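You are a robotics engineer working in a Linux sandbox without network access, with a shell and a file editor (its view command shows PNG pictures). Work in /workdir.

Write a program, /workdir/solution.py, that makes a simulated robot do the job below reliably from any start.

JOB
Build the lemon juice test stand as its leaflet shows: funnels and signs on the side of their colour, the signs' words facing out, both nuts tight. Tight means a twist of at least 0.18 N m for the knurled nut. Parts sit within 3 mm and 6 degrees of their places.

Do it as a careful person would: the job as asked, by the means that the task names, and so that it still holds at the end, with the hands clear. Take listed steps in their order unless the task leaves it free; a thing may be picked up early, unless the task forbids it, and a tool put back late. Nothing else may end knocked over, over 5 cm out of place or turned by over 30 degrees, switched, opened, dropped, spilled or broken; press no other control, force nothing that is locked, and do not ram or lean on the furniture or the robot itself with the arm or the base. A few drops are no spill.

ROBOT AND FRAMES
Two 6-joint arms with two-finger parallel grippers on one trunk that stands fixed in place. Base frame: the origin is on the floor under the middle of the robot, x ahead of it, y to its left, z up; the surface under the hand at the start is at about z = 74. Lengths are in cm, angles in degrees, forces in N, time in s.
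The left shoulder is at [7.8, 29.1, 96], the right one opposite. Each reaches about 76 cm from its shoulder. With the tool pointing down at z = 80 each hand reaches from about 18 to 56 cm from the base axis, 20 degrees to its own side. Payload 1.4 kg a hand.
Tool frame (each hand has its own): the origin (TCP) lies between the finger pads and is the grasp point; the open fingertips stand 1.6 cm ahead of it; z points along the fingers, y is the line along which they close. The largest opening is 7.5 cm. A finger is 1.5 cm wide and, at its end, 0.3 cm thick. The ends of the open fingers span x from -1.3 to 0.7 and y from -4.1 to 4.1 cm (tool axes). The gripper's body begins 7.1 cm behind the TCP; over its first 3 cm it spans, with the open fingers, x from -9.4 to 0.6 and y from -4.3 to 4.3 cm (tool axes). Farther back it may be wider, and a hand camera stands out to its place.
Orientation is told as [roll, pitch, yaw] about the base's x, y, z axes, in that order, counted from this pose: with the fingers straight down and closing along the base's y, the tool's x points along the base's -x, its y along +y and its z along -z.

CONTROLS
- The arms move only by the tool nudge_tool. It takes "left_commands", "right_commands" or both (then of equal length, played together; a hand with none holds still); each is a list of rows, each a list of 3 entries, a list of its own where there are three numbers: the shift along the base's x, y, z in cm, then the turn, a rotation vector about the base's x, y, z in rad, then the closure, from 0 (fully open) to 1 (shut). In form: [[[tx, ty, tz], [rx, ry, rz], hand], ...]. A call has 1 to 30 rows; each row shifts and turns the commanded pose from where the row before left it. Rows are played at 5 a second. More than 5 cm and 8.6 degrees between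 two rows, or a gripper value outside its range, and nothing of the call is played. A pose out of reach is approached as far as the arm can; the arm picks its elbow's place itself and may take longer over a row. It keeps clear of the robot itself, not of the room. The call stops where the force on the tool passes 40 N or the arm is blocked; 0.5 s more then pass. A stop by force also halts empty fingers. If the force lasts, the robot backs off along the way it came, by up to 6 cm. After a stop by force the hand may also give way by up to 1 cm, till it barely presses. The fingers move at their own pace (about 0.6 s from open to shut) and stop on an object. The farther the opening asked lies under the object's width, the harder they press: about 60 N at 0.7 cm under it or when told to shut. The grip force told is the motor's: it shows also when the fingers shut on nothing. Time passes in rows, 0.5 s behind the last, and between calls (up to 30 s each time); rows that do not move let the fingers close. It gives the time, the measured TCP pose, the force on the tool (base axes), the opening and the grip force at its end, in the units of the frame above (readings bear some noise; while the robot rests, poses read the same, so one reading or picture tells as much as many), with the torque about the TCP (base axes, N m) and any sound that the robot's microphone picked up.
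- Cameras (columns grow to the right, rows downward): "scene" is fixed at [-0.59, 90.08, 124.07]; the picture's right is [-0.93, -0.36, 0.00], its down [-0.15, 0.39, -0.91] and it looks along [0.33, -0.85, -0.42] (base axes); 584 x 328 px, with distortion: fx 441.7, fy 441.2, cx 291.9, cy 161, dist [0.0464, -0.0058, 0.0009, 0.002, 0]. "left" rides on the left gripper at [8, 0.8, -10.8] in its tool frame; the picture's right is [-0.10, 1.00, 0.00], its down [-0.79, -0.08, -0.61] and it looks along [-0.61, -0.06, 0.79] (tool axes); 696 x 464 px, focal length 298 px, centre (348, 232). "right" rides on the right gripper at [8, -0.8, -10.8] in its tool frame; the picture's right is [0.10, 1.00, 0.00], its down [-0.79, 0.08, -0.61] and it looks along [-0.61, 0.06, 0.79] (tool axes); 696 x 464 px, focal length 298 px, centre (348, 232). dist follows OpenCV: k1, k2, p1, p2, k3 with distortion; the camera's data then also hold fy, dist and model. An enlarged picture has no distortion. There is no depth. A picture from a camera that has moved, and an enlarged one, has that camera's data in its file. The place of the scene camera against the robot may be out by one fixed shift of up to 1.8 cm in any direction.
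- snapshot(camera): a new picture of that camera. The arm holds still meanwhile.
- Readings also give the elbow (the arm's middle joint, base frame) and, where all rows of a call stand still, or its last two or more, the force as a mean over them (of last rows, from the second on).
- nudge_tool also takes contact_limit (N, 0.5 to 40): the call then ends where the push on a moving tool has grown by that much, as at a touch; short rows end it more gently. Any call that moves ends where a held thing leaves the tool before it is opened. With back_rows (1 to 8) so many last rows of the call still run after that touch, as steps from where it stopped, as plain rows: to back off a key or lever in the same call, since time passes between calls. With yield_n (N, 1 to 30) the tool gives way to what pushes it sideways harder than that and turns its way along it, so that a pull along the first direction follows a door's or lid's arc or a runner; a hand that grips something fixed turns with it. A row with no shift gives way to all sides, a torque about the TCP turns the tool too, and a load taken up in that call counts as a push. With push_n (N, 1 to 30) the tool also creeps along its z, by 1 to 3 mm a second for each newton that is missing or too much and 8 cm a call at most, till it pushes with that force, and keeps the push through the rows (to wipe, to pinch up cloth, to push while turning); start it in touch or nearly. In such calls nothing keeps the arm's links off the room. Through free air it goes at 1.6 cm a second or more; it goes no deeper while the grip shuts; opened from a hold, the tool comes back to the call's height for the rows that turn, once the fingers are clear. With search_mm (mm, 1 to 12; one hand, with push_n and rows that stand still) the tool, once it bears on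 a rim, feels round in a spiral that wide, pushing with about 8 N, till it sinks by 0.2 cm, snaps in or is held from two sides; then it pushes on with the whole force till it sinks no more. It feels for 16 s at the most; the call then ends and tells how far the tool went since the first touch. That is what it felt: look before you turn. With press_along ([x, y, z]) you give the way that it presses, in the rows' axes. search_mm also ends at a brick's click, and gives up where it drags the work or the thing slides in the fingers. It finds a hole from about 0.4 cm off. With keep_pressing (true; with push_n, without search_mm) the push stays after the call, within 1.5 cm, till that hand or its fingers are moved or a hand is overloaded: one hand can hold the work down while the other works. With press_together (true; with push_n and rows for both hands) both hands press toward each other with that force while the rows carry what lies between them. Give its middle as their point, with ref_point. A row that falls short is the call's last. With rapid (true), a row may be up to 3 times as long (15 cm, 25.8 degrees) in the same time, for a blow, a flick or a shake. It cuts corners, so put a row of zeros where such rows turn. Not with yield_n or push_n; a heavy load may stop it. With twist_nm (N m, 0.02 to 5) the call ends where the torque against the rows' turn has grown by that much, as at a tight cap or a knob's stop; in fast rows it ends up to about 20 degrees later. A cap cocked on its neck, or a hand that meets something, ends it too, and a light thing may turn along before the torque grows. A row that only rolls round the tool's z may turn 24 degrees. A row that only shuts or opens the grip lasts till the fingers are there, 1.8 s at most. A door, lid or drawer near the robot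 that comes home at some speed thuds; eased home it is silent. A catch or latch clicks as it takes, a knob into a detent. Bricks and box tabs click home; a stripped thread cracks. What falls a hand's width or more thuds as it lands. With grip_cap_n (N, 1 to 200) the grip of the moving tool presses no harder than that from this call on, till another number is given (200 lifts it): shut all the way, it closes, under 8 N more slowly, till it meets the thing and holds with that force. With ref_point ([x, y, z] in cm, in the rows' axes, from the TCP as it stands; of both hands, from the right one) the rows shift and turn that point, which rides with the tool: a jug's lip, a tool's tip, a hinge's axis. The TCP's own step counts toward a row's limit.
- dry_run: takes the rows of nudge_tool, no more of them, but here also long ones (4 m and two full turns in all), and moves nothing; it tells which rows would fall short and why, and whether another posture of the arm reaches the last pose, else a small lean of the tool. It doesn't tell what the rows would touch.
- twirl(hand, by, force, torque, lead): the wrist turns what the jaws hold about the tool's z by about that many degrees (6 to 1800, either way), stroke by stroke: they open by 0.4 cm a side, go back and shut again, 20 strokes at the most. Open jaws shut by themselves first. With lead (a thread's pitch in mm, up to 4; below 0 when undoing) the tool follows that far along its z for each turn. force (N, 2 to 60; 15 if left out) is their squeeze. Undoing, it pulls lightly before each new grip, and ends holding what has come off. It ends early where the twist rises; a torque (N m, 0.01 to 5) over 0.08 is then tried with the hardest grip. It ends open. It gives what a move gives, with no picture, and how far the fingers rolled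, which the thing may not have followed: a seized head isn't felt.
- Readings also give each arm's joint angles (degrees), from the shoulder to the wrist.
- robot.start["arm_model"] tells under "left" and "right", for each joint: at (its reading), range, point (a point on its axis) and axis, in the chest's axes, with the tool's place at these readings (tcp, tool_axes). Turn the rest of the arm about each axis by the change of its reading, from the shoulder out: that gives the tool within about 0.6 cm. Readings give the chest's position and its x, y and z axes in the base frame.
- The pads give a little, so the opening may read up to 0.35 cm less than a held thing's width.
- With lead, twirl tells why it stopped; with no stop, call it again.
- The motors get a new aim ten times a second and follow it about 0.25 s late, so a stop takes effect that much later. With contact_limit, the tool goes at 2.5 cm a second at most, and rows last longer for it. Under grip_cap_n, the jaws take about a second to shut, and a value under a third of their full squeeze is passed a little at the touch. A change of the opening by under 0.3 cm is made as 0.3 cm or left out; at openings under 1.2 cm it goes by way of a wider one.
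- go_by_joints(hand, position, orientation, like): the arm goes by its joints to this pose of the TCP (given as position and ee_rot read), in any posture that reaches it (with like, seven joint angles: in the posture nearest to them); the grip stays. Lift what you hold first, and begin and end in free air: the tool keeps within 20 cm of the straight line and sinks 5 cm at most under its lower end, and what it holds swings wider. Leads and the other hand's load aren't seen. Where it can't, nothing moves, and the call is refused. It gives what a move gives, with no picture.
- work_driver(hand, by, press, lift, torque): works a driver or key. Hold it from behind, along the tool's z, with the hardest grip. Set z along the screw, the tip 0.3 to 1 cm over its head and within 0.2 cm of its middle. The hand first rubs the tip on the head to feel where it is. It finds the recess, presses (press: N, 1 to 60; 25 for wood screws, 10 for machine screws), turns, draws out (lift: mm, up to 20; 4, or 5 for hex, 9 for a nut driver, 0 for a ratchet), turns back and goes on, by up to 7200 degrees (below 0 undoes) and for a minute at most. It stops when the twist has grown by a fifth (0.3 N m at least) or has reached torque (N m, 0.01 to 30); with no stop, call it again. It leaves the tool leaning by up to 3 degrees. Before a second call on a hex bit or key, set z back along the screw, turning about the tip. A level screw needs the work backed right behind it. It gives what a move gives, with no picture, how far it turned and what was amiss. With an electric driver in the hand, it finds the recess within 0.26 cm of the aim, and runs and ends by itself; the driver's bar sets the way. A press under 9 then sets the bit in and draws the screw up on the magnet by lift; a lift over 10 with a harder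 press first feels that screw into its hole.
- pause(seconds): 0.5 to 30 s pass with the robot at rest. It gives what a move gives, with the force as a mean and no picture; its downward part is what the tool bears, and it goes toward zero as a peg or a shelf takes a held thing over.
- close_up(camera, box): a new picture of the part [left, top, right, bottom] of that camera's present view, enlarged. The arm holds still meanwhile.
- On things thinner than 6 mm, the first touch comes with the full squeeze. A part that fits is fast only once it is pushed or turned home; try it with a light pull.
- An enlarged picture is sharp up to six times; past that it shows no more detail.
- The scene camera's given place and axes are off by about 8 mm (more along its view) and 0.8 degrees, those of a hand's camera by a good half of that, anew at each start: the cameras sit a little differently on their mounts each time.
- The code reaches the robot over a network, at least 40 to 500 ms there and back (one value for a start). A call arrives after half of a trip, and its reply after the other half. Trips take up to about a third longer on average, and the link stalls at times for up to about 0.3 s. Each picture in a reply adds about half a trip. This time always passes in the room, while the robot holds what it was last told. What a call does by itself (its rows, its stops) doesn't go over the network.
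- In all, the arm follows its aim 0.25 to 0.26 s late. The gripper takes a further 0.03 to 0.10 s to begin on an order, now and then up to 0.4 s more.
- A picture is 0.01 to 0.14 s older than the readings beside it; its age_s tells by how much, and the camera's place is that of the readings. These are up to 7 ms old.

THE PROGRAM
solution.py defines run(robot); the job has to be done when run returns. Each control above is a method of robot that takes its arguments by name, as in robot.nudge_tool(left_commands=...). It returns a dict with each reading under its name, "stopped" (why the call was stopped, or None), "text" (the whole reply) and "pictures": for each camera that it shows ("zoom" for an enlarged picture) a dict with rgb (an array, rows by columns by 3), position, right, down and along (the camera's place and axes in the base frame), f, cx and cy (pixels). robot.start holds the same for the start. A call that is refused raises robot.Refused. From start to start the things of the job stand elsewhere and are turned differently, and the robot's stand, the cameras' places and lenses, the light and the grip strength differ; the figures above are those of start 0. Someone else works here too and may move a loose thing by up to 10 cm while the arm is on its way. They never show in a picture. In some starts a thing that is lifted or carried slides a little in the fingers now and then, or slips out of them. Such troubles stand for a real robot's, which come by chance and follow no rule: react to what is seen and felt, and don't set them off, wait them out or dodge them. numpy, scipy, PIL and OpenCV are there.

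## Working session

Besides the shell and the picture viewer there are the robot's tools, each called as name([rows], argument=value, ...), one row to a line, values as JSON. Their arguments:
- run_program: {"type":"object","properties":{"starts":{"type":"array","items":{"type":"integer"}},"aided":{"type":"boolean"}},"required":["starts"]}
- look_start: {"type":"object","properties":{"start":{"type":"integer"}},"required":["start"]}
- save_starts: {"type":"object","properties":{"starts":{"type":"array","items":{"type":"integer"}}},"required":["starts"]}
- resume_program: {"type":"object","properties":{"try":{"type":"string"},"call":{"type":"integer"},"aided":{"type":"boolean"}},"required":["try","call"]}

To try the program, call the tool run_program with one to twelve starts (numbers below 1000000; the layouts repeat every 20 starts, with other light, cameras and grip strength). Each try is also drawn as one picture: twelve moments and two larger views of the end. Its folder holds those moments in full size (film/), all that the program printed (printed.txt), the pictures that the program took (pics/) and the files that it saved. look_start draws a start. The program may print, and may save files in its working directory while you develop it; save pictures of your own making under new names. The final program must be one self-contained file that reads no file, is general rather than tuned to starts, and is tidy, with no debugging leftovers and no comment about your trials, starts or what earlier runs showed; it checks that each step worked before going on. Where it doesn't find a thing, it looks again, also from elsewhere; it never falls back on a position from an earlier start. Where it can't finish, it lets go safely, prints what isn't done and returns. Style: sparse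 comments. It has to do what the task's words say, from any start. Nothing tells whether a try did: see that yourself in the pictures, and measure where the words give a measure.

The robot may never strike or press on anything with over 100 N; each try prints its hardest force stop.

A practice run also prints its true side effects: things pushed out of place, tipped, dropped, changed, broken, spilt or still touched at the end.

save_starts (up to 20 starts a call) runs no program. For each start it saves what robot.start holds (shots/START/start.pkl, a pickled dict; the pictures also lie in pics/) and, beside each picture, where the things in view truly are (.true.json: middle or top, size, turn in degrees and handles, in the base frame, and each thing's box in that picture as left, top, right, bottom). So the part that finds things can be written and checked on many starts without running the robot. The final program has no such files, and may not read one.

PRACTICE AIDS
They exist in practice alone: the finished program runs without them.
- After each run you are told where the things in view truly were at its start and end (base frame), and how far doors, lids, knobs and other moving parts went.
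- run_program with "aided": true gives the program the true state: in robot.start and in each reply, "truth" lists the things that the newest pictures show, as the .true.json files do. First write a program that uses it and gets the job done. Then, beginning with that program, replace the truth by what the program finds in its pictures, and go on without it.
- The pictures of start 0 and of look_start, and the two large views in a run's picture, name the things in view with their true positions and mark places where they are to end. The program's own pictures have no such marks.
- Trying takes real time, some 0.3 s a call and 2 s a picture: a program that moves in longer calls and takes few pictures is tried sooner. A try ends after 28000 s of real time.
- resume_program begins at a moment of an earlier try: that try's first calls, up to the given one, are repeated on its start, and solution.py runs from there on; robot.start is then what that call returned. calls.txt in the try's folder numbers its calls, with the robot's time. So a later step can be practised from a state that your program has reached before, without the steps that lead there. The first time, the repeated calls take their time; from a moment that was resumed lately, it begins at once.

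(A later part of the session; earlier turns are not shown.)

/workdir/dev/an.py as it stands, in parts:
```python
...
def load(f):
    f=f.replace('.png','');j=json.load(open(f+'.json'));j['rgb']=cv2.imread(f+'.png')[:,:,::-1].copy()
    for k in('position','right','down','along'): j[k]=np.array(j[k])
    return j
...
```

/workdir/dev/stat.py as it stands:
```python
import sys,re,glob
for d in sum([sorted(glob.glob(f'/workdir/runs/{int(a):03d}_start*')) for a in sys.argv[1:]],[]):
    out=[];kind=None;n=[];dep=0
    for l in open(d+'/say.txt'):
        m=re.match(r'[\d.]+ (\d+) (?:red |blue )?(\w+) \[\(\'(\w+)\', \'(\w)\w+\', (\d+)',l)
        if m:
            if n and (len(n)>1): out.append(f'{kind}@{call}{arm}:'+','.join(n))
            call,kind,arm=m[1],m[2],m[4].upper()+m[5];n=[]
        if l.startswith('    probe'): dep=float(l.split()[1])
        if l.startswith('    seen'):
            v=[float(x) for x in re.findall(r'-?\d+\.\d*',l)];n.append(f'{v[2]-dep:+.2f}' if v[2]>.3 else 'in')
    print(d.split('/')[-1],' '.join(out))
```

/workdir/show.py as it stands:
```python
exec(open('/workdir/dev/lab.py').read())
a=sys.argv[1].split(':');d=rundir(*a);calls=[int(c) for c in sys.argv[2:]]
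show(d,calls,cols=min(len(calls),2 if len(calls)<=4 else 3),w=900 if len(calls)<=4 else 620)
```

```bash
cd /workdir && for s in 40 41 43 44 45 46 47 48 50 52 54 55; do echo == $s; grep -h "TROUBLE\|STOP\|MISSED\|again\|False\|REFUSED" runs/040_start$s/say.txt | cut -c1-130 | uniq -c; done; python3 dev/stat.py 40
```

```text
== 40
== 41
      1     found again [ 56.99 -11.59]
      1     TROUBLE the glass was not where it had been
      1     TROUBLE the arm did not get there
      1    STOP 427 stopped in row 9 (right hand): the torque grew by the amount asked; the commanded pose is now the measured one
      1    STOP 567 stopped in row 8 (left hand): the torque grew by the amount asked; the commanded pose is now the measured one
== 43
      1     TROUBLE the nut does not go in
== 44
      1     TROUBLE the red sign does not go in
      1     TROUBLE the red sign can't be made out in the other hand
      1     result [ 0.01  0.29  0.87  0.17 -0.23  1.93] False
      1     TROUBLE the post was not where it had been
      1     TROUBLE the post is not to be found
      1    STOP 766 stopped in row 7 (right hand): the torque grew by the amount asked; the commanded pose is now the measured one
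      1    STOP 908 stopped in row 4 (left hand): the torque grew by the amount asked; the commanded pose is now the measured one
      1     TROUBLE the blue funnel was not where it had been
      1     TROUBLE the arm did not get there
== 45
      1     TROUBLE the red sign can't be made out in the other hand
      1    STOP 321 stopped in row 17 (right hand): the held thing left the tool; the commanded pose is now the measured one
      1     find_again(room, arm, part)
      1   File "solution.py", line 1660, in find_again
== 46
     18     TROUBLE the arm did not get there
      1    STOP 305 stopped in row 7 (left hand): the held thing left the tool; the commanded pose is now the measured one
      1     arm.line(moved(arm.tool @ arm.load[1], [0, 0, -height() - 0.2, 0, 0, askew()]) @ inv(arm.load[1]), 0.6, free=False)
      1     find_again(room, arm, part)
      1   File "solution.py", line 1660, in find_again
== 47
      1     TROUBLE the red sign can't be made out in the other hand
      1    STOP 690 stopped in row 5 (right hand): the torque grew by the amount asked; the commanded pose is now the measured one
      1    STOP 836 stopped in row 8 (left hand): the torque grew by the amount asked; the commanded pose is now the measured one
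== 48
      1    STOP 215 stopped in row 7 (left hand): the held thing left the tool; the commanded pose is now the measured one
      1     TROUBLE the post does not go in
      1     found again [ 34.08 -13.34]
      1     TROUBLE the bridge was not where it had been
      1    STOP 501 stopped in row 8 (left hand): the held thing left the tool; the commanded pose is now the measured one
      1     found again [ 33.83 -13.56]
      1    STOP 656 stopped in row 14 (left hand): the torque grew by the amount asked; the commanded pose is now the measured one
      1    STOP 820 stopped in row 15 (right hand): the torque grew by the amount asked; the commanded pose is now the measured one
== 50
      1     found again [74.13 43.92]
      1     TROUBLE the glass was not where it had been
      1    STOP 442 stopped in row 24 (left hand): the torque grew by the amount asked; the commanded pose is now the measured one
      1    STOP 605 stopped in row 8 (left hand): the torque grew by the amount asked; the commanded pose is now the measured one
      1     found again [ 64.33 -22.75]
      2     TROUBLE the blue funnel was not where it had been
      1    STOP 855 stopped in row 26 (right hand): the arm was blocked (forearm on something outside); the commanded pose is now the meas
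      1     TROUBLE stopped in row 26 (right hand): the arm was blocked (forearm on something outside); the commanded pose is now the meas
      1    STOP 860 stopped in row 27 (right hand): the arm was blocked (forearm on something outside); the commanded pose is now the meas
      1     TROUBLE stopped in row 27 (right hand): the arm was blocked (forearm on something outside); the commanded pose is now the meas
      1    STOP 866 stopped in row 26 (right hand): the arm was blocked (forearm on something outside); the commanded pose is now the meas
      1     TROUBLE stopped in row 26 (right hand): the arm was blocked (forearm on something outside); the commanded pose is now the meas
      1    STOP 871 stopped in row 26 (right hand): the arm was blocked (forearm on something outside); the commanded pose is now the meas
      1     TROUBLE stopped in row 26 (right hand): the arm was blocked (forearm on something outside); the commanded pose is now the meas
      1    STOP 876 stopped in row 26 (right hand): the arm was blocked (forearm on something outside); the commanded pose is now the meas
      1     TROUBLE stopped in row 26 (right hand): the arm was blocked (forearm on something outside); the commanded pose is now the meas
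      1    STOP 881 stopped in row 26 (right hand): the arm was blocked (forearm on something outside); the commanded pose is now the meas
      1     TROUBLE stopped in row 26 (right hand): the arm was blocked (forearm on something outside); the commanded pose is now the meas
      1    STOP 886 stopped in row 26 (right hand): the arm was blocked (forearm on something outside); the commanded pose is now the meas
      1     TROUBLE stopped in row 26 (right hand): the arm was blocked (forearm on something outside); the commanded pose is now the meas
      1    STOP 891 stopped in row 26 (right hand): the arm was blocked (forearm on something outside); the commanded pose is now the meas
      1     TROUBLE stopped in row 26 (right hand): the arm was blocked (forearm on something outside); the commanded pose is now the meas
      1    STOP 896 stopped in row 26 (right hand): the arm was blocked (forearm on something outside); the commanded pose is now the meas
      1     TROUBLE stopped in row 26 (right hand): the arm was blocked (forearm on something outside); the commanded pose is now the meas
      1    STOP 901 stopped in row 26 (right hand): the arm was blocked (forearm on something outside); the commanded pose is now the meas
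      1     TROUBLE stopped in row 26 (right hand): the arm was blocked (forearm on something outside); the commanded pose is now the meas
      1    STOP 906 stopped in row 26 (right hand): the arm was blocked (forearm on something outside); the commanded pose is now the meas
      1     TROUBLE stopped in row 26 (right hand): the arm was blocked (forearm on something outside); the commanded pose is now the meas
      1    STOP 911 stopped in row 27 (right hand): the arm was blocked (forearm on something outside); the commanded pose is now the meas
      1     TROUBLE stopped in row 27 (right hand): the arm was blocked (forearm on something outside); the commanded pose is now the meas
      1    STOP 916 stopped in row 26 (right hand): the arm was blocked (forearm on something outside); the commanded pose is now the meas
      1     TROUBLE stopped in row 26 (right hand): the arm was blocked (forearm on something outside); the commanded pose is now the meas
      1    STOP 921 stopped in row 26 (right hand): the arm was blocked (forearm on something outside); the commanded pose is now the meas
      1     TROUBLE stopped in row 26 (right hand): the arm was blocked (forearm on something outside); the commanded pose is now the meas
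      1    STOP 926 stopped in row 26 (right hand): the arm was blocked (forearm on something outside); the commanded pose is now the meas
      1     TROUBLE stopped in row 26 (right hand): the arm was blocked (forearm on something outside); the commanded pose is now the meas
      1    STOP 932 stopped in row 26 (right hand): the arm was blocked (forearm on something outside); the commanded pose is now the meas
      1     TROUBLE stopped in row 26 (right hand): the arm was blocked (forearm on something outside); the commanded pose is now the meas
      1    STOP 937 stopped in row 26 (right hand): the arm was blocked (forearm on something outside); the commanded pose is now the meas
      1     TROUBLE stopped in row 26 (right hand): the arm was blocked (forearm on something outside); the commanded pose is now the meas
      1    STOP 942 stopped in row 26 (right hand): the arm was blocked (forearm on something outside); the commanded pose is now the meas
      1     TROUBLE stopped in row 26 (right hand): the arm was blocked (forearm on something outside); the commanded pose is now the meas
      1    STOP 947 stopped in row 26 (right hand): the arm was blocked (forearm on something outside); the commanded pose is now the meas
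      1     TROUBLE stopped in row 26 (right hand): the arm was blocked (forearm on something outside); the commanded pose is now the meas
== 52
      1     TROUBLE the red sign can't be made out in the other hand
      3     TROUBLE the glass was not where it had been
      1    STOP 548 stopped in row 13 (right hand): the torque grew by the amount asked; the commanded pose is now the measured one
      1    STOP 699 stopped in row 5 (left hand): the torque grew by the amount asked; the commanded pose is now the measured one
      1     found again [41.31 -6.33]
      1     TROUBLE the cone was not where it had been
== 54
== 55
      1    STOP 543 stopped in row 9 (right hand): the torque grew by the amount asked; the commanded pose is now the measured one
      1    STOP 741 stopped in row 18 (left hand): the torque grew by the amount asked; the commanded pose is now the measured one
      1     TROUBLE the blue funnel was not where it had been
      1     TROUBLE the arm did not get there
040_start40 
040_start41 
040_start43 sign@101R22:-0.10,in nut@383R34:in,in,in,in,in,in,in,in,in
040_start44 sign@59L28:-0.08,-0.03,-0.07,-0.02,+0.07,+0.02,+0.01,-0.02,+0.03 bridge@563L28:-1.04,-0.04,in funnel@979R42:-2.08,in
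040_start45 
040_start46 
040_start47 post@262R38:-1.19,-1.28,-1.24,in nut@417R35:in,in,in,in,in,in,in,in
040_start48 post@304L42:+0.34,+0.34,+0.33,+0.31,+0.29,+0.30,+0.31,+0.34,+0.28
040_start50 
040_start52 sign@97L49:+0.01,in post@325L22:-0.12,in
040_start54 post@180L36:+0.07,+0.07,+0.07,+0.05,in
040_start55 nut@352R35:in,in,in funnel@799R27:-0.09,-0.09,-0.03,in
```

```bash
cd /workdir && grep -n -B12 -A12 "DROP" runs/040_start48/say.txt | cut -c1-220; cat /tmp/q1.py
```

```text
144-CK 203 glass1 437.1 345 41
145-437.1 204 glass [('pick', 'left', 56, [74.45, 31.91])), ('seat', 'left', 56, [51.34,  3.51]))]
146-    see glass 0.59 0.48 153 [ 0.09 -0.08  0.08  0.09  0.23  0.  ]
147-    came [ 0.11  0.12 -0.22 -0.11 -0.02  0.08]
148-     trim 2 [-0.01 -0.   -0.23 -0.3   0.21 -0.22]
149-    sank [ 0.08 -0.02  0.07 -0.33  0.01 -0.21]
150-    width 4.24
151-    held glass 0.68 0.55 87 [-0.29 -0.09  0.16  0.39 -0.24 -0.37] 
152-    held glass 0.75 0.64 87 [-0.02 -0.02  0.03  0.11 -0.2  -0.1 ] 
153-460.8 215 glass [('seat', 'left', 56, [51.34,  3.51]))]
154-   STOP 215 stopped in row 7 (left hand): the held thing left the tool; the commanded pose is now the measured one
155-   RESET []
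156:    DROP [72.2  31.94 85.48]
157-    TRUE [('test glass', [50.5, 13.3, 79.3], -15.0, 0), ('test glass', [74.8, 31.1, 77.8], 89.0, 0)]
158-    see glass 0.42 0.37 286 [ 1.57  0.05  0.34 -0.1  -0.07  0.  ]
159-485.9 227 glass [('pick', 'left', 56, [73.78, 31.99])), ('seat', 'left', 56, [51.34,  3.51]))]
160-    see glass 0.53 0.38 153 [-0.13  0.03 -0.3   0.05  0.34  0.  ]
161-    came [ 0.14  0.1   0.06 -0.23 -0.27  0.19]
162-     trim 2 [ 0.01 -0.   -0.13 -0.49  0.12 -0.26]
163-    width 4.16
164-    held glass 0.65 0.47 89 [-0.17 -0.03  0.1   0.12  0.04 -0.09] 
165-    held glass 0.68 0.54 89 [-0.03 -0.01  0.05  0.04 -0.18 -0.03] 
166-502.8 237 glass [('seat', 'left', 56, [51.34,  3.51]))]
167-    held glass 0.7 0.55 88 [ 0.03 -0.   -0.01  0.01  0.41  0.08] 
168-    base slab 0.89 0.81 190 [ 0.08  0.11 -0.15  0.09  0.13  0.18]
--
348-    see bridge 0.7 0.22 454 [ 0.16 -0.25  0.43 -0.29 -0.54  0.41]
349-    found again [ 34.08 -13.34]
350-    TROUBLE the bridge was not where it had been
351-847.8 492 bridge [('pick', 'left', 21, [ 34.08, -13.34])), ('seat', 'left', 21, [50.43,  8.65]))]
352-    see bridge 0.84 0.72 230 [-0.3   0.01  0.32 -0.71  0.18 -0.6 ]
353-    came [ 0.35 -0.3  -0.92 -0.16 -0.57  0.51]
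354-     trim 2 [-0.25  0.38 -1.09  1.37  0.79  0.51]
355-    sank [-0.    0.09 -0.1   0.47  0.13  0.49]
356-    width 6.53
357-    held bridge 0.81 0.66 199 [ 0.16 -0.03 -0.06  1.04  0.43  0.33] 
358-   STOP 501 stopped in row 8 (left hand): the held thing left the tool; the commanded pose is now the measured one
359-   RESET []
360:    DROP [ 33.96 -13.69  78.83]
361-    TRUE [('funnel bridge', [34.3, -13.6, 74.6], -87.0, 0)]
362-    see bridge 0.16 0.1 228 [-0.13 -0.27 -0.06  0.01  0.17 -2.16]
363-    found again [ 33.83 -13.56]
364-881.2 512 bridge [('pick', 'left', 21, [ 33.83, -13.56])), ('seat', 'left', 21, [50.43,  8.65]))]
365-    see bridge 0.84 0.71 222 [-0.19 -0.05  0.29 -0.74  0.15 -0.29]
366-    came [ 0.53 -0.15 -0.94 -0.25 -0.55  0.93]
367-     trim 3 [-0.2   0.35 -1.07  0.72  1.48  0.7 ]
368-    sank [ 0.05 -0.   -0.1  -0.21  0.76  0.73]
369-    width 6.55
370-    held bridge 0.8 0.65 199 [ 0.18 -0.02 -0.14  1.12  0.2   0.65] 
371-    held bridge 0.75 0.59 199 [ 0.    0.01  0.    0.04 -0.08  0.01] 
372-902.3 524 bridge [('seat', 'left', 22, [50.43,  8.65]))]
import pickle,sys,numpy as np
np.set_printoptions(precision=2,suppress=True,linewidth=200)
L=pickle.load(open(f'/workdir/runs/{sys.argv[1]}/log.pkl','rb'))
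a,b=int(sys.argv[2]),int(sys.argv[3]);h=sys.argv[4] if len(sys.argv)>4 else 'left'
for i in range(a,min(b,len(L))):
    n,kw,r=L[i]
    rows=kw.get(h+'_commands')
    print(i,n,len(rows) if rows else '', r.get(h+'_joint angles'),r.get(h+'_position'),r.get(h+'_contact_force'),r.get('stopped'))
    if rows and len(rows)<=3: print('     ',[(np.round(x[0],2).tolist(),np.degrees(x[1]).round(1).tolist()) for x in rows])
```

```bash
cd /workdir && grep -n -B1 "did not get there" runs/040_start46/say.txt | cut -c1-200 | head -40; python3 /tmp/q1.py 040_start46 254 259 right;  grep -n -B2 -A2 "did not get there" runs/040_start{41,44,55}/say.txt | cut -c1-220
```

```text
79-190.5 110 glass [('pick', 'right', 14, [24.95,  6.8 ])), ('seat', 'right', 14, [ 48.96, -10.01]))]
80:    TROUBLE the arm did not get there
81-195.5 111 glass [('pick', 'right', 14, [24.95,  6.8 ])), ('seat', 'right', 14, [ 48.96, -10.01]))]
82:    TROUBLE the arm did not get there
83-197.3 112 glass [('pick', 'right', 14, [24.95,  6.8 ])), ('seat', 'right', 14, [ 48.96, -10.01]))]
84:    TROUBLE the arm did not get there
85-199.1 113 glass [('pick', 'right', 7, [24.95,  6.8 ])), ('seat', 'right', 7, [ 48.96, -10.01]))]
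86:    TROUBLE the arm did not get there
87-200.8 114 glass [('pick', 'right', 7, [24.95,  6.8 ])), ('seat', 'right', 7, [ 48.96, -10.01]))]
88:    TROUBLE the arm did not get there
89-202.6 115 glass [('pick', 'right', 14, [24.95,  6.8 ])), ('seat', 'right', 14, [ 48.96, -10.01]))]
90:    TROUBLE the arm did not get there
91-204.3 116 glass [('pick', 'right', 7, [24.95,  6.8 ])), ('seat', 'right', 7, [ 48.96, -10.01]))]
92:    TROUBLE the arm did not get there
93-206.0 117 glass [('pick', 'right', 14, [24.95,  6.8 ])), ('seat', 'right', 14, [ 48.96, -10.01]))]
94:    TROUBLE the arm did not get there
95-207.7 118 glass [('pick', 'right', 7, [24.95,  6.8 ])), ('seat', 'right', 7, [ 48.96, -10.01]))]
96:    TROUBLE the arm did not get there
97-209.5 119 glass [('pick', 'right', 7, [24.95,  6.8 ])), ('seat', 'right', 7, [ 48.96, -10.01]))]
98:    TROUBLE the arm did not get there
99-211.3 120 glass [('pick', 'right', 14, [24.95,  6.8 ])), ('seat', 'right', 14, [ 48.96, -10.01]))]
100:    TROUBLE the arm did not get there
101-213.2 121 glass [('pick', 'right', 0, [24.95,  6.8 ])), ('seat', 'right', 0, [ 48.96, -10.01]))]
102:    TROUBLE the arm did not get there
103-214.9 122 glass [('pick', 'right', 28, [24.95,  6.8 ])), ('seat', 'right', 28, [ 48.96, -10.01]))]
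104:    TROUBLE the arm did not get there
105-216.7 123 glass [('pick', 'right', 0, [24.95,  6.8 ])), ('seat', 'right', 0, [ 48.96, -10.01]))]
106:    TROUBLE the arm did not get there
107-218.5 124 glass [('pick', 'right', 7, [24.95,  6.8 ])), ('seat', 'right', 7, [ 48.96, -10.01]))]
108:    TROUBLE the arm did not get there
--
116-238.3 136 glass [('seat', 'right', 27, [ 48.96, -10.01]))]
117:    TROUBLE the arm did not get there
--
217-403.4 256 bridge [('pick', 'right', 21, [33.9 , -5.23])), ('seat', 'right', 21, [49.48, -4.77]))]
218:    TROUBLE the arm did not get there
219-408.2 257 bridge [('pick', 'right', 21, [33.9 , -5.23])), ('seat', 'right', 21, [49.48, -4.77]))]
220:    TROUBLE the arm did not get there
254 nudge_tool  [-15.4, -5.5, 0.0, 91.1, 86.4, 90.9, -17.3] [27.42, -37.54, 105.78] [0.9, 0.5, -1.1] None
255 close_up  None None None None
256 nudge_tool  [-15.4, -5.5, 0.0, 91.1, 86.4, 90.9, -17.3] [27.41, -37.55, 105.79] [0.7, -0.1, -0.6] None
257 nudge_tool  [-15.4, -5.5, 0.0, 91.1, 86.4, 90.9, -17.3] [27.41, -37.55, 105.8] [1.7, 0.3, -0.4] None
258 nudge_tool  [-15.4, -5.5, 0.0, 91.0, 86.4, 91.0, -17.3] [27.37, -37.56, 105.81] [-0.1, -0.1, -1.4] None
runs/040_start41/say.txt-236-    see nut 0.7 0.49 84 [-0.03  0.07  0.07 -0.29  0.08  0.  ]
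runs/040_start41/say.txt-237-534.7 313 nut [('pick', 'right', 0, [32.46, -6.52])), ('seat', 'right', 0, [ 46.92, -16.98]))]
runs/040_start41/say.txt:238:    TROUBLE the arm did not get there
runs/040_start41/say.txt-239-540.6 314 nut [('pick', 'right', 0, [32.46, -6.52])), ('seat', 'right', 0, [ 46.92, -16.98]))]
runs/040_start41/say.txt-240-    see nut 0.83 0.75 84 [-0.17  0.19  0.16  0.19 -0.01 -0.  ]
--
runs/040_start44/say.txt-730-2120.3 1128 cone [('pick', 'left', 42, [ 25.16, -29.76])), ('seat', 'left', 42, [50.54,  5.93]))]
runs/040_start44/say.txt-731-   RESET ["left hand out of reach, approached as far as the arm can: row 7 (row 7: the arm would meet the robot's body; short by 1.3 cm and 0.0 degrees)"]
runs/040_start44/say.txt:732:    TROUBLE the arm did not get there
runs/040_start44/say.txt-733-2134.9 1132 cone [('pick', 'left', 49, [ 25.16, -29.76])), ('seat', 'left', 49, [50.54,  5.93]))]
runs/040_start44/say.txt-734-    see cone 0.82 0.73 119 [ 0.27 -0.03  0.42 -0.34 -0.03  1.35]
--
runs/040_start55/say.txt-705-    see cone 0.8 0.65 141 [-0.05 -0.06 -0.01  0.32  0.35  0.02]
runs/040_start55/say.txt-706-2067.5 1070 cone [('pick', 'left', 42, [35.96, -6.55])), ('seat', 'left', 42, [59.78,  4.99]))]
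runs/040_start55/say.txt:707:    TROUBLE the arm did not get there
runs/040_start55/say.txt-708-2072.4 1071 cone [('pick', 'left', 42, [35.96, -6.55])), ('seat', 'left', 42, [59.78,  4.99]))]
runs/040_start55/say.txt-709-    see cone 0.81 0.66 121 [ 0.07 -0.01  0.08 -0.65  0.19 -0.2 ]
```

```bash
cd /workdir && python3 - <<'E'
import pickle
for s,rng in ((46,(108,110,111,112,124,125,126,135,136,256,257,258)),(41,(313,)),(55,(1070,)),(50,(854,855,860))):
    L=pickle.load(open(f'runs/040_start{s}/log.pkl','rb'))
    for i in rng:
        n,kw,r=L[i];print(s,i,n,[(k,len(v)) for k,v in kw.items() if 'commands' in k],r.get('left_joint angles'),r.get('right_joint angles'),r.get('left_position'),r.get('right_position'),[l for l in r['text'].split('\n') if not l.startswith(('left_','right_','time','chest'))][:3])
E
```

```text
46 108 nudge_tool [('left_commands', 9)] [33.8, 34.3, 0.0, 95.1, 34.2, 100.8, 28.2] [-15.4, -5.1, 0.0, 91.2, 86.2, 90.9, -16.8] [42.09, 7.12, 82.65] [27.54, -37.53, 105.59] ["left joints allow a turn about the tool's z of: [150.0, -90.0]"]
46 110 nudge_tool [('left_commands', 20)] [-16.1, -4.7, 0.0, 92.4, 85.7, 89.6, -14.9] [-15.4, -5.1, 0.0, 91.2, 86.2, 90.9, -16.9] [27.45, 37.23, 104.93] [27.53, -37.53, 105.61] ["left joints allow a turn about the tool's z of: [100.0, -140.0]"]
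46 111 nudge_tool [('left_commands', 5)] [-15.5, -4.1, 0.0, 92.2, 85.9, 89.5, -14.7] [-15.4, -5.1, 0.0, 91.2, 86.2, 91.0, -16.9] [27.64, 37.0, 104.8] [27.53, -37.53, 105.62] ["left joints allow a turn about the tool's z of: [110.0, -140.0]"]
46 112 nudge_tool [('left_commands', 5)] [-15.5, -4.7, 0.0, 92.3, 85.8, 89.8, -14.7] [-15.4, -5.1, 0.0, 91.1, 86.2, 91.0, -16.9] [27.5, 37.04, 104.94] [27.53, -37.54, 105.62] ["left joints allow a turn about the tool's z of: [100.0, -130.0]"]
46 124 nudge_tool [('left_commands', 5)] [-15.8, -4.6, 0.0, 92.2, 85.9, 89.6, -14.8] [-15.4, -5.2, 0.0, 91.1, 86.3, 91.0, -16.9] [27.46, 37.13, 104.95] [27.48, -37.53, 105.68] ["left joints allow a turn about the tool's z of: [100.0, -130.0]"]
46 125 nudge_tool [('left_commands', 5)] [-15.9, -4.1, 0.0, 92.1, 86.0, 89.6, -14.8] [-15.4, -5.2, 0.0, 91.1, 86.3, 91.0, -16.9] [27.5, 37.14, 104.84] [27.46, -37.55, 105.68] ["left joints allow a turn about the tool's z of: [100.0, -130.0]"]
46 126 nudge_tool [('right_commands', 25)] [-15.9, -4.1, 0.0, 92.1, 86.1, 89.6, -14.8] [59.7, 21.1, 0.0, 114.2, 22.1, 77.5, -29.2] [27.49, 37.15, 104.82] [24.2, 4.2, 83.73] ["right joints allow a turn about the tool's z of: [150.0, -50.0]"]
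46 135 close_up [] None None None None ['2.19 times; it has an f, cx and cy of its own']
46 136 nudge_tool [('left_commands', 5)] [-15.9, -4.4, 0.0, 92.3, 86.0, 89.6, -14.7] [61.2, 25.1, 0.0, 110.0, 22.2, 78.0, -28.1] [27.42, 37.15, 104.87] [24.27, 6.12, 83.1] ["left joints allow a turn about the tool's z of: [90.0, -130.0]"]
46 256 nudge_tool [('left_commands', 20)] [-15.4, -4.5, 0.0, 92.5, 85.9, 89.9, -14.3] [-15.4, -5.5, 0.0, 91.1, 86.4, 90.9, -17.3] [27.42, 36.99, 104.85] [27.41, -37.55, 105.79] ["left joints allow a turn about the tool's z of: [80.0, -120.0]"]
46 257 nudge_tool [('left_commands', 5)] [-15.5, -4.5, 0.0, 92.4, 86.0, 89.6, -14.6] [-15.4, -5.5, 0.0, 91.1, 86.4, 90.9, -17.3] [27.45, 36.98, 104.88] [27.41, -37.55, 105.8] ["left joints allow a turn about the tool's z of: [100.0, -130.0]"]
46 258 nudge_tool [('left_commands', 23)] [50.8, 49.0, 0.0, 74.6, 53.9, 95.6, 41.5] [-15.4, -5.5, 0.0, 91.0, 86.4, 91.0, -17.3] [32.47, -4.42, 80.43] [27.37, -37.56, 105.81] ["left joints allow a turn about the tool's z of: [160.0, -70.0]"]
41 313 nudge_tool [('left_commands', 24)] [-17.1, -4.4, 0.0, 91.4, 85.5, 88.4, -15.1] [-17.5, -5.4, 0.0, 90.2, 86.6, 87.8, -16.5] [27.85, 37.42, 105.21] [27.54, -37.42, 106.06] ["left joints allow a turn about the tool's z of: [100.0, -140.0]"]
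55 1070 nudge_tool [('right_commands', 20)] [-14.0, -5.5, 0.0, 92.0, 85.4, 89.5, -15.6] [-17.3, -4.7, 0.0, 92.9, 85.2, 88.4, -18.9] [27.82, 36.53, 105.35] [27.45, -37.69, 104.71] ["right joints allow a turn about the tool's z of: [140.0, -100.0]"]
50 854 close_up [] None None None None ['3.01 times; it has an f, cx and cy of its own']
50 855 nudge_tool [('right_commands', 26)] [32.1, -5.6, 0.0, 125.7, 8.6, 57.9, 73.2] [43.1, -37.4, 0.0, 140.4, 6.7, 82.4, -21.6] [31.45, -0.62, 102.15] [29.34, -7.39, 105.35] ["right joints allow a turn about the tool's z of: [140.0, -90.0]", 'the right forearm leant on something, up to 46 N', 'hardest press of base, trunk or arm so far: 45 N']
50 860 nudge_tool [('right_commands', 27)] [32.2, -5.6, 0.0, 125.7, 8.6, 57.9, 73.2] [43.9, -37.4, 0.0, 140.2, 7.1, 82.1, -21.5] [31.42, -0.64, 102.12] [28.89, -7.02, 105.29] ["right joints allow a turn about the tool's z of: [140.0, -90.0]", 'the right forearm leant on something, up to 48 N', 'hardest press of base, trunk or arm so far: 47 N']
```

```bash
cd /workdir && grep stock runs/040_start*/say.txt | cut -c1-70; grep -n -A8 "CK.*sieve-1" runs/040_start50/say.txt | cut -c1-200; ls runs/040_start50/film | head -20
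```

```text
runs/040_start40/say.txt:stock [ 18.   89.  -53.5  56. ] [('slab', [42
runs/040_start41/say.txt:stock [ 20.   91.5 -59.   51. ] [('slab', [45
runs/040_start43/say.txt:stock [ 28.5 100.  -59.5  51. ] [('slab', [58
runs/040_start44/say.txt:stock [ 18.5  89.  -53.5  56.5] [('slab', [49
runs/040_start45/say.txt:stock [ 28.5 101.  -59.   51. ] [('slab', [58
runs/040_start46/say.txt:stock [ 20.   92.5 -59.   51.5] [('slab', [48
runs/040_start47/say.txt:stock [ 24.   94.5 -52.5  58. ] [('slab', [55
runs/040_start48/say.txt:stock [ 27.5  98.5 -48.   61.5] [('slab', [51
runs/040_start50/say.txt:stock [ 23.   94.5 -43.5  66.5] [('slab', [54
runs/040_start52/say.txt:stock [ 29.  100.5 -59.5  50.5] [('slab', [53
runs/040_start54/say.txt:stock [ 18.5  89.5 -58.5  51.5] [('slab', [41
runs/040_start55/say.txt:stock [ 28.5  99.5 -57.5  52.5] [('slab', [58
552:CK 842 sieve-1 1645.3 1207 74
553-1645.3 843 cone [('pick', 'left', 35, [ 36.53, -19.79])), ('seat', 'left', 35, [54.76,  7.39]))]
554-    see cone 0.8 0.67 122 [-0.13 -0.11  0.73 -0.47  0.51 -0.3 ]
555-    came [-0.03  0.12 -0.12  0.11  0.21  0.  ]
556-     trim 2 [ 0.   -0.03 -0.1  -0.34 -0.08 -0.07]
557-    width 4.71
558-    held cone 0.86 0.78 114 [ 0.03  0.01 -0.04  0.68 -0.71 -0.33] 
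559-    held cone 0.85 0.73 114 [-0.01 -0.    0.01  0.09 -0.18 -0.08] 
560-1662.3 853 cone [('seat', 'left', 34, [54.76,  7.39]))]
00_0s.png
01_56s.png
02_113s.png
03_192s.png
04_320s.png
05_445s.png
06_689s.png
07_907s.png
08_1114s.png
09_1378s.png
10_1611s.png
11_1948s.png
```

View /workdir/runs/040_start50/film.png

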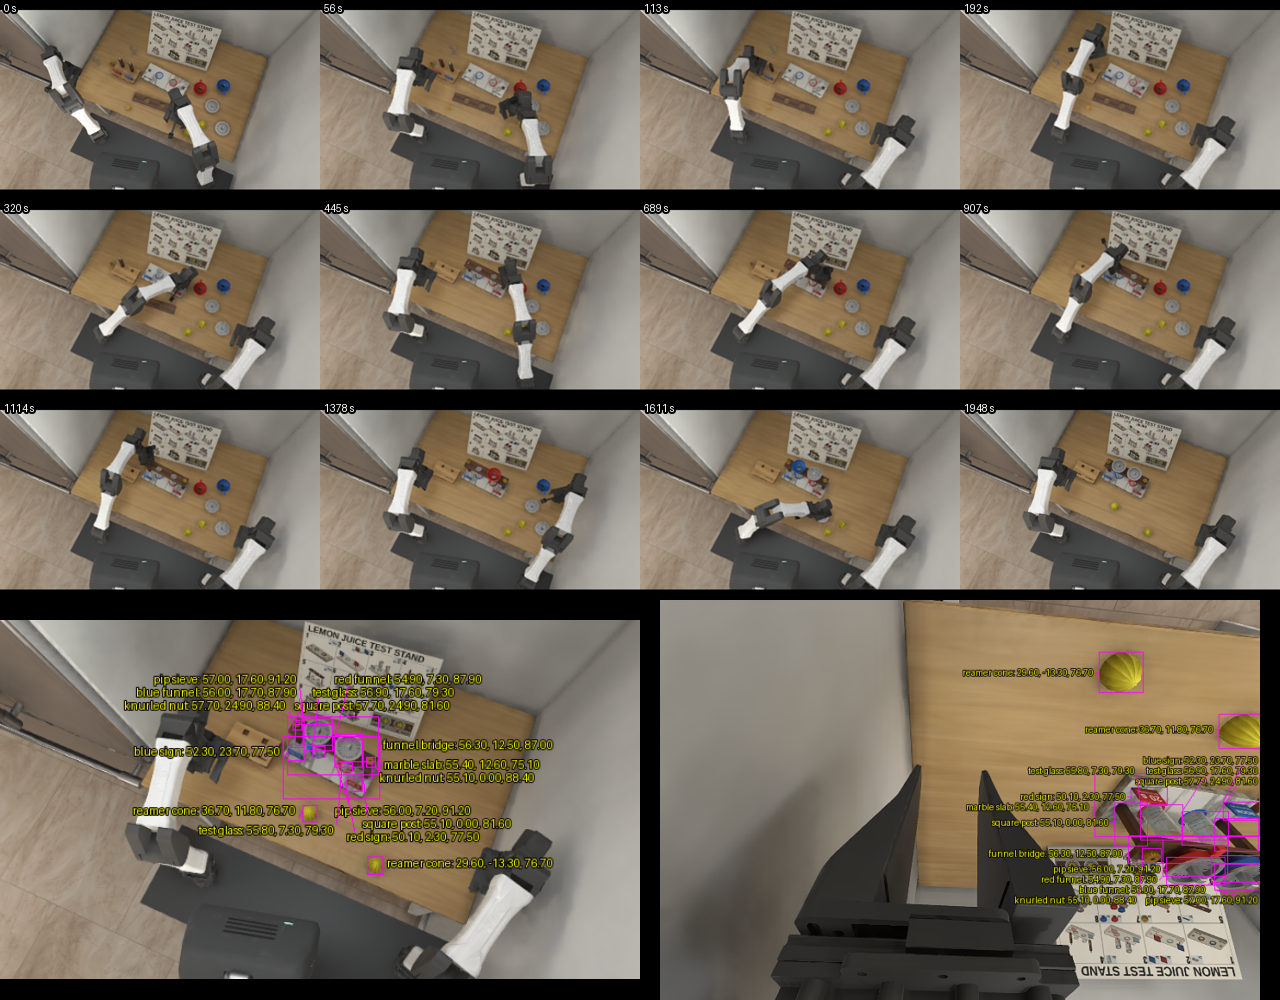

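```bash
cd /workdir && cat > dev/lean.py <<'E'
import pickle,glob,sys
for d in sorted(sum([glob.glob(f'runs/{int(a):03d}_*') for a in sys.argv[1:]],[])):
    try: L=pickle.load(open(d+'/log.pkl','rb'))
    except Exception: continue
    out=[]
    for i,l in enumerate(L):
        if l:
            for t in l[2].get('text','').split('\n'):
                if any(w in t for w in('leant','thud','click','crack','sound','touch','brush')): out.append((i,t[:90]))
    print(d,len(out),out[:6])
E
python3 dev/lean.py 39 40
```

```text
runs/039_start20 0 []
runs/039_start22 6 [(318, 'the left forearm leant on something, up to 8 N'), (319, 'the left forearm leant on something, up to 8 N'), (320, 'the left forearm leant on something, up to 7 N'), (321, 'the left forearm leant on something, up to 6 N'), (322, 'the left forearm leant on something, up to 6 N'), (324, 'the left forearm leant on something, up to 5 N')]
runs/039_start31 0 []
runs/039_start33 0 []
runs/040_start41 0 []
runs/040_start43 0 []
runs/040_start44 0 []
runs/040_start45 0 []
runs/040_start46 0 []
runs/040_start47 0 []
runs/040_start48 2 [(152, 'the right forearm leant on something, up to 12 N'), (154, 'the right forearm leant on something, up to 13 N')]
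runs/040_start50 76 [(855, 'the right forearm leant on something, up to 46 N'), (856, 'the right forearm leant on something, up to 17 N'), (857, 'the right forearm leant on something, up to 13 N'), (858, 'the right forearm leant on something, up to 13 N'), (860, 'the right forearm leant on something, up to 48 N'), (861, 'the right forearm leant on something, up to 40 N')]
runs/040_start52 0 []
runs/040_start55 0 []
```

```bash
cd /workdir && sed -n 26,135p runs/040_start44/say.txt | cut -c1-170 | grep -v "trim\|came"
```

```text
CK 46 survey 91.9 144 23
91.9 47 red sign [('pick', 'left', 28, [49.  , 38.51])), ('seat', 'left', 28, [ 45.95, -10.36]))]
    see red sign 0.97 0.95 71 [ 0.06  0.07 -0.01  0.04  0.01  0.13]
    width 5.55
    held red sign 0.99 0.97 40 [-0.02  0.06 -0.03 -0.55  0.03  0.14] 
    held red sign 0.97 0.95 77 [ 0.01 -0.    0.    0.03  0.19  0.09] 
128.3 59 red sign [('seat', 'left', 28, [ 45.95, -10.36]))]
    held red sign 0.99 0.98 77 [-0.   -0.    0.02  0.13  0.25  0.07] 
    base slab 0.88 0.77 242 [ 0.13 -0.1   0.23 -0.59 -0.26 -0.35]
    held red sign 0.97 0.94 77 [ 0.    0.   -0.   -0.01  0.03  0.01] 
    base slab 0.88 0.82 222 [-0.04 -0.04 -0.02 -0.08 -0.03 -0.  ]
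    probe 1.0 [-0.12  0.14  0.88  0.53  1.33  0.29]
    wiggle [-0.08  0.09  0.87  0.46  1.34  0.26]
    held red sign 0.96 0.93 47 [ 0.   -0.   -0.    0.01  0.   -0.06] 
    base slab 0.88 0.81 168 [-0.01 -0.08 -0.07 -0.12  0.04 -0.06]
    seen [-0.07  0.17  0.92  0.55  1.29  0.37]
    TRUE [('blue sign', [50.6, 29.3, 77.7], -88.0, 0), ('red sign', [46.5, -10.5, 78.5], -88.0, 1)]
    held red sign 0.99 0.98 77 [-0.   -0.    0.   -0.   -0.01  0.03] 
    base slab 0.89 0.81 237 [ 0.01  0.11  0.06  0.1  -0.01  0.01]
    probe 1.0 [-0.15  0.15  0.94  1.57  0.92 -0.37]
    wiggle [-0.16  0.07  0.93  1.58  0.96 -0.38]
    held red sign 0.93 0.87 47 [ 0.   -0.   -0.01  0.04  0.02 -0.08] 
    base slab 0.88 0.83 168 [ 0.02 -0.12 -0.05 -0.09  0.03  0.01]
    seen [-0.18  0.18  0.97  1.6   0.95 -0.34]
    TRUE [('blue sign', [50.6, 29.3, 77.7], -88.0, 0), ('red sign', [46.3, -10.5, 78.6], -88.0, 1)]
    held red sign 0.98 0.98 77 [ 0.    0.    0.   -0.04 -0.03  0.06] 
    base slab 0.88 0.82 253 [-0.02  0.08  0.05  0.09  0.01  0.01]
    probe 1.0 [-0.05  0.1   0.91  0.9   1.19  0.17]
    wiggle [-0.05  0.11  0.93  1.08  1.42  0.15]
    held red sign 0.99 0.99 47 [-0.   -0.01 -0.01  0.06  0.01 -0.03] 
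    base slab 0.89 0.82 170 [ 0.02 -0.11 -0.02 -0.14 -0.02 -0.04]
    seen [-0.06  0.2   0.93  1.14  1.44  0.2 ]
    TRUE [('blue sign', [50.6, 29.3, 77.7], -88.0, 0), ('red sign', [46.5, -10.5, 78.5], -88.0, 1)]
    held red sign 0.98 0.97 77 [-0.   -0.    0.   -0.01  0.06  0.02] 
    base slab 0.89 0.81 243 [ 0.02  0.1   0.08  0.21 -0.03  0.13]
    held red sign 0.99 0.99 77 [-0.   -0.    0.    0.02 -0.02 -0.02] 
    base slab 0.66 0.53 245 [ 0.12 -0.17  0.15 -0.32  0.09  0.38]
    probe 1.0 [-0.5   0.43  0.68  2.16  1.   -0.14]
    wiggle [-0.46  0.36  0.67  2.24  1.09 -0.11]
    held red sign 0.99 0.99 47 [ 0.01  0.   -0.   -0.01  0.04 -0.02] 
    base slab 0.9 0.81 163 [-0.15  0.1  -0.27  0.19 -0.07 -0.42]
    seen [-0.24  0.24  0.98  2.05  1.18  0.33]
    TRUE [('blue sign', [50.6, 29.3, 77.7], -88.0, 0), ('red sign', [46.3, -10.5, 78.6], -88.0, 2)]
    held red sign 0.98 0.97 77 [-0.   -0.    0.    0.01 -0.03 -0.02] 
    base slab 0.88 0.78 256 [ 0.01  0.05  0.04  0.06  0.01 -0.01]
    probe 1.0 [-0.92  0.9   1.    3.23  2.97 -0.48]
    wiggle [-0.88  0.88  1.01  3.39  3.16 -0.43]
    held red sign 0.99 0.98 55 [-0.   -0.   -0.    0.02 -0.1  -0.01] 
    base slab 0.84 0.57 188 [ 0.04 -0.08 -0.07  0.04  0.2   0.29]
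    seen [-0.97  0.98  1.07  3.33  2.87 -0.73]
    TRUE [('blue sign', [50.6, 29.3, 77.7], -88.0, 0), ('red sign', [45.7, -9.8, 78.6], -89.0, 4)]
    held red sign 0.96 0.94 77 [ 0.   -0.   -0.    0.01  0.09  0.02] 
    base slab 0.89 0.8 247 [-0.04  0.05  0.07 -0.01 -0.18 -0.26]
    probe 1.0 [-0.82  0.93  0.98  2.85  3.32  1.48]
    wiggle [-0.73  0.85  1.    3.07  3.45  1.48]
    held red sign 0.97 0.96 55 [-0.01 -0.03 -0.02  0.27 -0.03 -0.17] 
    base slab 0.86 0.76 196 [ 0.08 -0.17 -0.    0.04  0.11 -0.05]
    seen [-0.8   0.98  1.02  2.73  3.28  1.56]
    TRUE [('blue sign', [50.6, 29.3, 77.7], -88.0, 0), ('red sign', [45.8, -9.8, 78.6], -87.0, 4)]
    held red sign 0.99 0.97 77 [ 0.01 -0.01 -0.    0.18  0.15 -0.06] 
    base slab 0.7 0.48 237 [ 0.01  0.23  0.04  0.28 -0.09  0.09]
    held red sign 0.97 0.94 77 [ 0.   -0.   -0.    0.01  0.04  0.01] 
    base slab 0.87 0.71 246 [-0.08 -0.05 -0.02 -0.25 -0.08 -0.04]
    probe 1.0 [-0.39  0.38  1.    2.79  2.04 -2.32]
    wiggle [-0.16  0.14  1.02  2.55  1.8  -2.29]
    held red sign 0.99 0.99 52 [ 0.01 -0.01 -0.01  0.11  0.14 -0.13] 
    base slab 0.88 0.82 177 [ 0.06 -0.17 -0.01 -0.15  0.01 -0.08]
    seen [-0.22  0.29  1.01  2.54  1.92 -2.14]
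    TRUE [('blue sign', [50.6, 29.3, 77.7], -88.0, 0), ('red sign', [46.3, -10.4, 78.6], -90.0, 2)]
    held red sign 0.98 0.96 77 [ 0.    0.   -0.01 -0.04  0.05  0.09] 
    base slab 0.73 0.29 210 [ 0.17 -0.08  0.27 -0.3  -0.27  0.1 ]
    probe 1.0 [-0.37  0.61  0.95  2.35  2.22  0.  ]
    wiggle [-0.27  0.5   0.96  2.31  2.2  -0.01]
    held red sign 0.99 0.99 47 [ 0.   -0.01  0.    0.07 -0.   -0.09] 
    base slab 0.89 0.85 169 [-0.03  0.04 -0.02  0.01  0.02 -0.1 ]
    seen [-0.22  0.45  0.98  2.19  2.16  0.14]
    TRUE [('blue sign', [50.6, 29.3, 77.7], -88.0, 0), ('red sign', [46.3, -10.3, 78.6], -88.0, 2)]
    held red sign 0.98 0.98 77 [-0.01 -0.    0.01  0.03 -0.06 -0.01] 
    base slab 0.85 0.69 265 [-0.    0.04  0.03 -0.08  0.    0.22]
    probe 1.0 [-0.65  0.41  0.98  2.62  1.86  0.15]
    wiggle [-0.56  0.23  0.96  2.83  1.71  0.06]
```

```bash
cd /workdir && sed -n 34,100p runs/040_start44/say.txt | cut -c1-170 | grep "trim\|came\|probe"; python3 /tmp/q1.py 040_start44 59 100 left | cut -c1-200 | grep -v "^  \|close_up\|snapshot"; python3 show.py 40:44 $(ls runs/040_start44/ | grep -o "^p[0-9]*" | tr -d p | sort -n | awk '$1>59 && $1<85' | head -6)
```

```text
    came [ 0.22 -0.07  1.35  0.01 -0.23 -0.42]
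     trim 2 [-0.11  0.22 -0.87  0.45 -0.14  0.55]
     trim 5 [-0.31  0.39 -1.71  1.06  0.21 -0.29]
    probe 1.0 [-0.12  0.14  0.88  0.53  1.33  0.29]
    came [ 0.18 -0.14  1.54  0.2  -0.08 -0.33]
     trim 2 [-0.19  0.15 -1.32 -0.15  0.18  0.35]
     trim 6 [-0.24  0.31 -2.13 -0.04  0.56  0.32]
    probe 1.0 [-0.15  0.15  0.94  1.57  0.92 -0.37]
    came [ 0.19 -0.19  1.48 -0.4   0.    0.14]
     trim 2 [-0.47  0.51 -1.73  1.09  0.59 -0.17]
     trim 6 [-0.22  0.32 -2.09  0.7   0.31 -0.2 ]
    probe 1.0 [-0.05  0.1   0.91  0.9   1.19  0.17]
    came [ 0.27 -0.29  1.81 -0.11 -0.52  0.03]
     trim 2 [-0.04  0.09 -1.64 -0.36  0.08  0.09]
     trim 5 [-0.53  0.71 -3.31  1.07  1.95  0.04]
    probe 1.0 [-0.5   0.43  0.68  2.16  1.   -0.14]
    came [ 0.12 -0.18  1.35  0.2  -0.08 -0.4 ]
     trim 2 [-0.46  0.48 -1.9   0.54  0.76  0.31]
     trim 6 [ 0.08 -0.17 -2.73 -0.84 -0.7   0.41]
    probe 1.0 [-0.92  0.9   1.    3.23  2.97 -0.48]
    came [ 0.16 -0.13  1.32  0.03 -0.    0.28]
     trim 2 [-0.3   0.32 -1.74  0.49  0.33 -0.23]
     trim 6 [ 0.32 -0.27 -2.16 -0.83 -1.53  0.56]
    probe 1.0 [-0.82  0.93  0.98  2.85  3.32  1.48]
59 nudge_tool 30 [42.8, 47.0, 0.0, 52.3, 58.5, 109.2, 40.0] [46.35, -3.55, 92.44] [-7.5, 6.9, -3.0] None
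60 nudge_tool 10 [50.9, 68.1, 0.0, 36.5, 54.5, 112.9, 47.9] [44.95, -12.45, 82.0] [-7.3, 9.6, -0.3] None
61 nudge_tool 7 [50.0, 66.7, 0.0, 38.6, 53.2, 112.9, 47.8] [45.61, -11.83, 82.35] [4.8, -7.6, -2.0] None
64 nudge_tool 8 [50.0, 65.8, 0.0, 42.3, 49.5, 112.9, 47.0] [45.67, -11.87, 81.59] [7.9, -10.2, -0.9] None
65 nudge_tool 1 [50.0, 65.7, 0.0, 42.0, 49.2, 112.8, 47.0] [45.86, -12.07, 81.9] [-4.2, 5.7, -1.1] None
66 nudge_tool 3 [50.0, 65.7, 0.0, 41.6, 51.0, 112.3, 47.0] [45.43, -11.79, 81.89] [-3.2, 2.8, 0.0] None
67 nudge_tool 3 [50.0, 65.7, 0.0, 41.5, 50.6, 112.3, 47.0] [45.56, -11.96, 81.97] [-1.7, 2.4, -1.1] None
70 nudge_tool 1 [50.0, 65.6, 0.0, 41.0, 50.9, 112.3, 47.0] [45.59, -12.02, 82.25] [-3.4, 3.9, -1.1] None
71 nudge_tool 3 [50.0, 65.7, 0.0, 40.9, 50.9, 112.4, 47.0] [45.68, -11.96, 82.28] [-0.3, 0.1, -1.2] None
72 nudge_tool 3 [49.9, 65.6, 0.0, 40.6, 50.9, 112.4, 48.0] [45.77, -12.16, 82.51] [-3.7, 3.4, -0.1] None
73 nudge_tool 3 [49.9, 65.6, 0.0, 40.6, 51.5, 112.4, 47.8] [45.62, -11.98, 82.51] [-5.9, 6.5, -0.6] None
74 nudge_tool 3 [49.9, 65.6, 0.0, 40.3, 51.5, 112.4, 47.8] [45.71, -12.06, 82.61] [-2.2, 3.2, -0.2] None
75 nudge_tool 3 [50.0, 65.6, 0.0, 40.1, 51.6, 112.4, 47.9] [45.74, -12.12, 82.75] [-0.9, 1.2, -0.5] None
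76 nudge_tool 5 [49.9, 67.8, 0.0, 39.6, 52.2, 112.3, 47.9] [45.35, -11.67, 80.79] [-7.5, 9.7, 3.1] None
77 nudge_tool 8 [49.9, 68.0, 0.0, 39.3, 52.4, 112.2, 47.9] [45.35, -11.69, 80.74] [-6.2, 7.7, 4.6] None
80 nudge_tool 7 [49.9, 68.1, 0.0, 35.2, 55.7, 112.4, 47.8] [45.67, -11.88, 82.56] [-0.7, 0.3, -3.2] None
81 nudge_tool 10 [50.6, 66.4, 0.0, 40.9, 50.5, 112.9, 47.2] [45.32, -12.29, 81.73] [9.2, -10.1, -0.5] None
82 nudge_tool 1 [50.5, 66.2, 0.0, 40.4, 50.3, 112.8, 47.2] [45.54, -12.53, 82.14] [-5.1, 6.1, -0.2] None
83 nudge_tool 3 [50.6, 66.3, 0.0, 40.0, 51.6, 112.5, 47.2] [45.24, -12.34, 82.13] [1.4, -0.2, -0.9] None
84 nudge_tool 3 [50.6, 66.3, 0.0, 40.0, 50.9, 112.5, 47.2] [45.37, -12.57, 82.21] [-0.9, 2.8, -0.5] None
85 nudge_tool 3 [50.6, 66.2, 0.0, 39.7, 51.9, 112.9, 47.2] [45.28, -12.29, 82.36] [-4.2, 4.7, -0.2] None
88 nudge_tool 1 [50.6, 66.0, 0.0, 37.6, 52.2, 112.8, 47.2] [45.81, -12.93, 83.74] [-6.7, 8.9, -0.2] None
89 nudge_tool 3 [50.6, 66.0, 0.0, 37.5, 54.3, 112.9, 47.2] [45.28, -12.3, 83.51] [-4.0, 4.0, -0.3] None
90 nudge_tool 3 [50.6, 66.2, 0.0, 37.4, 54.0, 113.2, 47.2] [45.42, -12.36, 83.44] [3.2, -4.0, 0.9] None
91 nudge_tool 3 [50.6, 66.1, 0.0, 37.9, 53.9, 113.2, 47.2] [45.3, -12.22, 83.22] [-1.8, 2.9, 0.2] None
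92 nudge_tool 3 [50.6, 66.3, 0.0, 37.8, 52.7, 113.2, 47.2] [45.62, -12.6, 83.28] [4.3, -4.6, 0.9] None
93 nudge_tool 3 [50.6, 66.2, 0.0, 38.0, 53.7, 113.2, 47.2] [45.29, -12.28, 83.12] [-3.0, 2.9, -0.5] None
94 nudge_tool 3 [50.6, 66.2, 0.0, 38.0, 52.7, 113.2, 47.2] [45.56, -12.53, 83.24] [0.7, -0.2, 0.3] None
95 nudge_tool 3 [50.6, 66.1, 0.0, 38.2, 53.3, 113.2, 47.2] [45.38, -12.34, 83.16] [-2.1, 3.9, -0.4] None
96 nudge_tool 5 [50.6, 68.5, 0.0, 38.2, 53.2, 113.1, 47.2] [45.01, -11.94, 80.84] [-0.2, 1.3, 4.7] None
97 nudge_tool 8 [50.7, 68.9, 0.0, 37.5, 53.7, 113.0, 47.2] [44.97, -12.01, 80.79] [0.1, 0.4, 7.3] None
```

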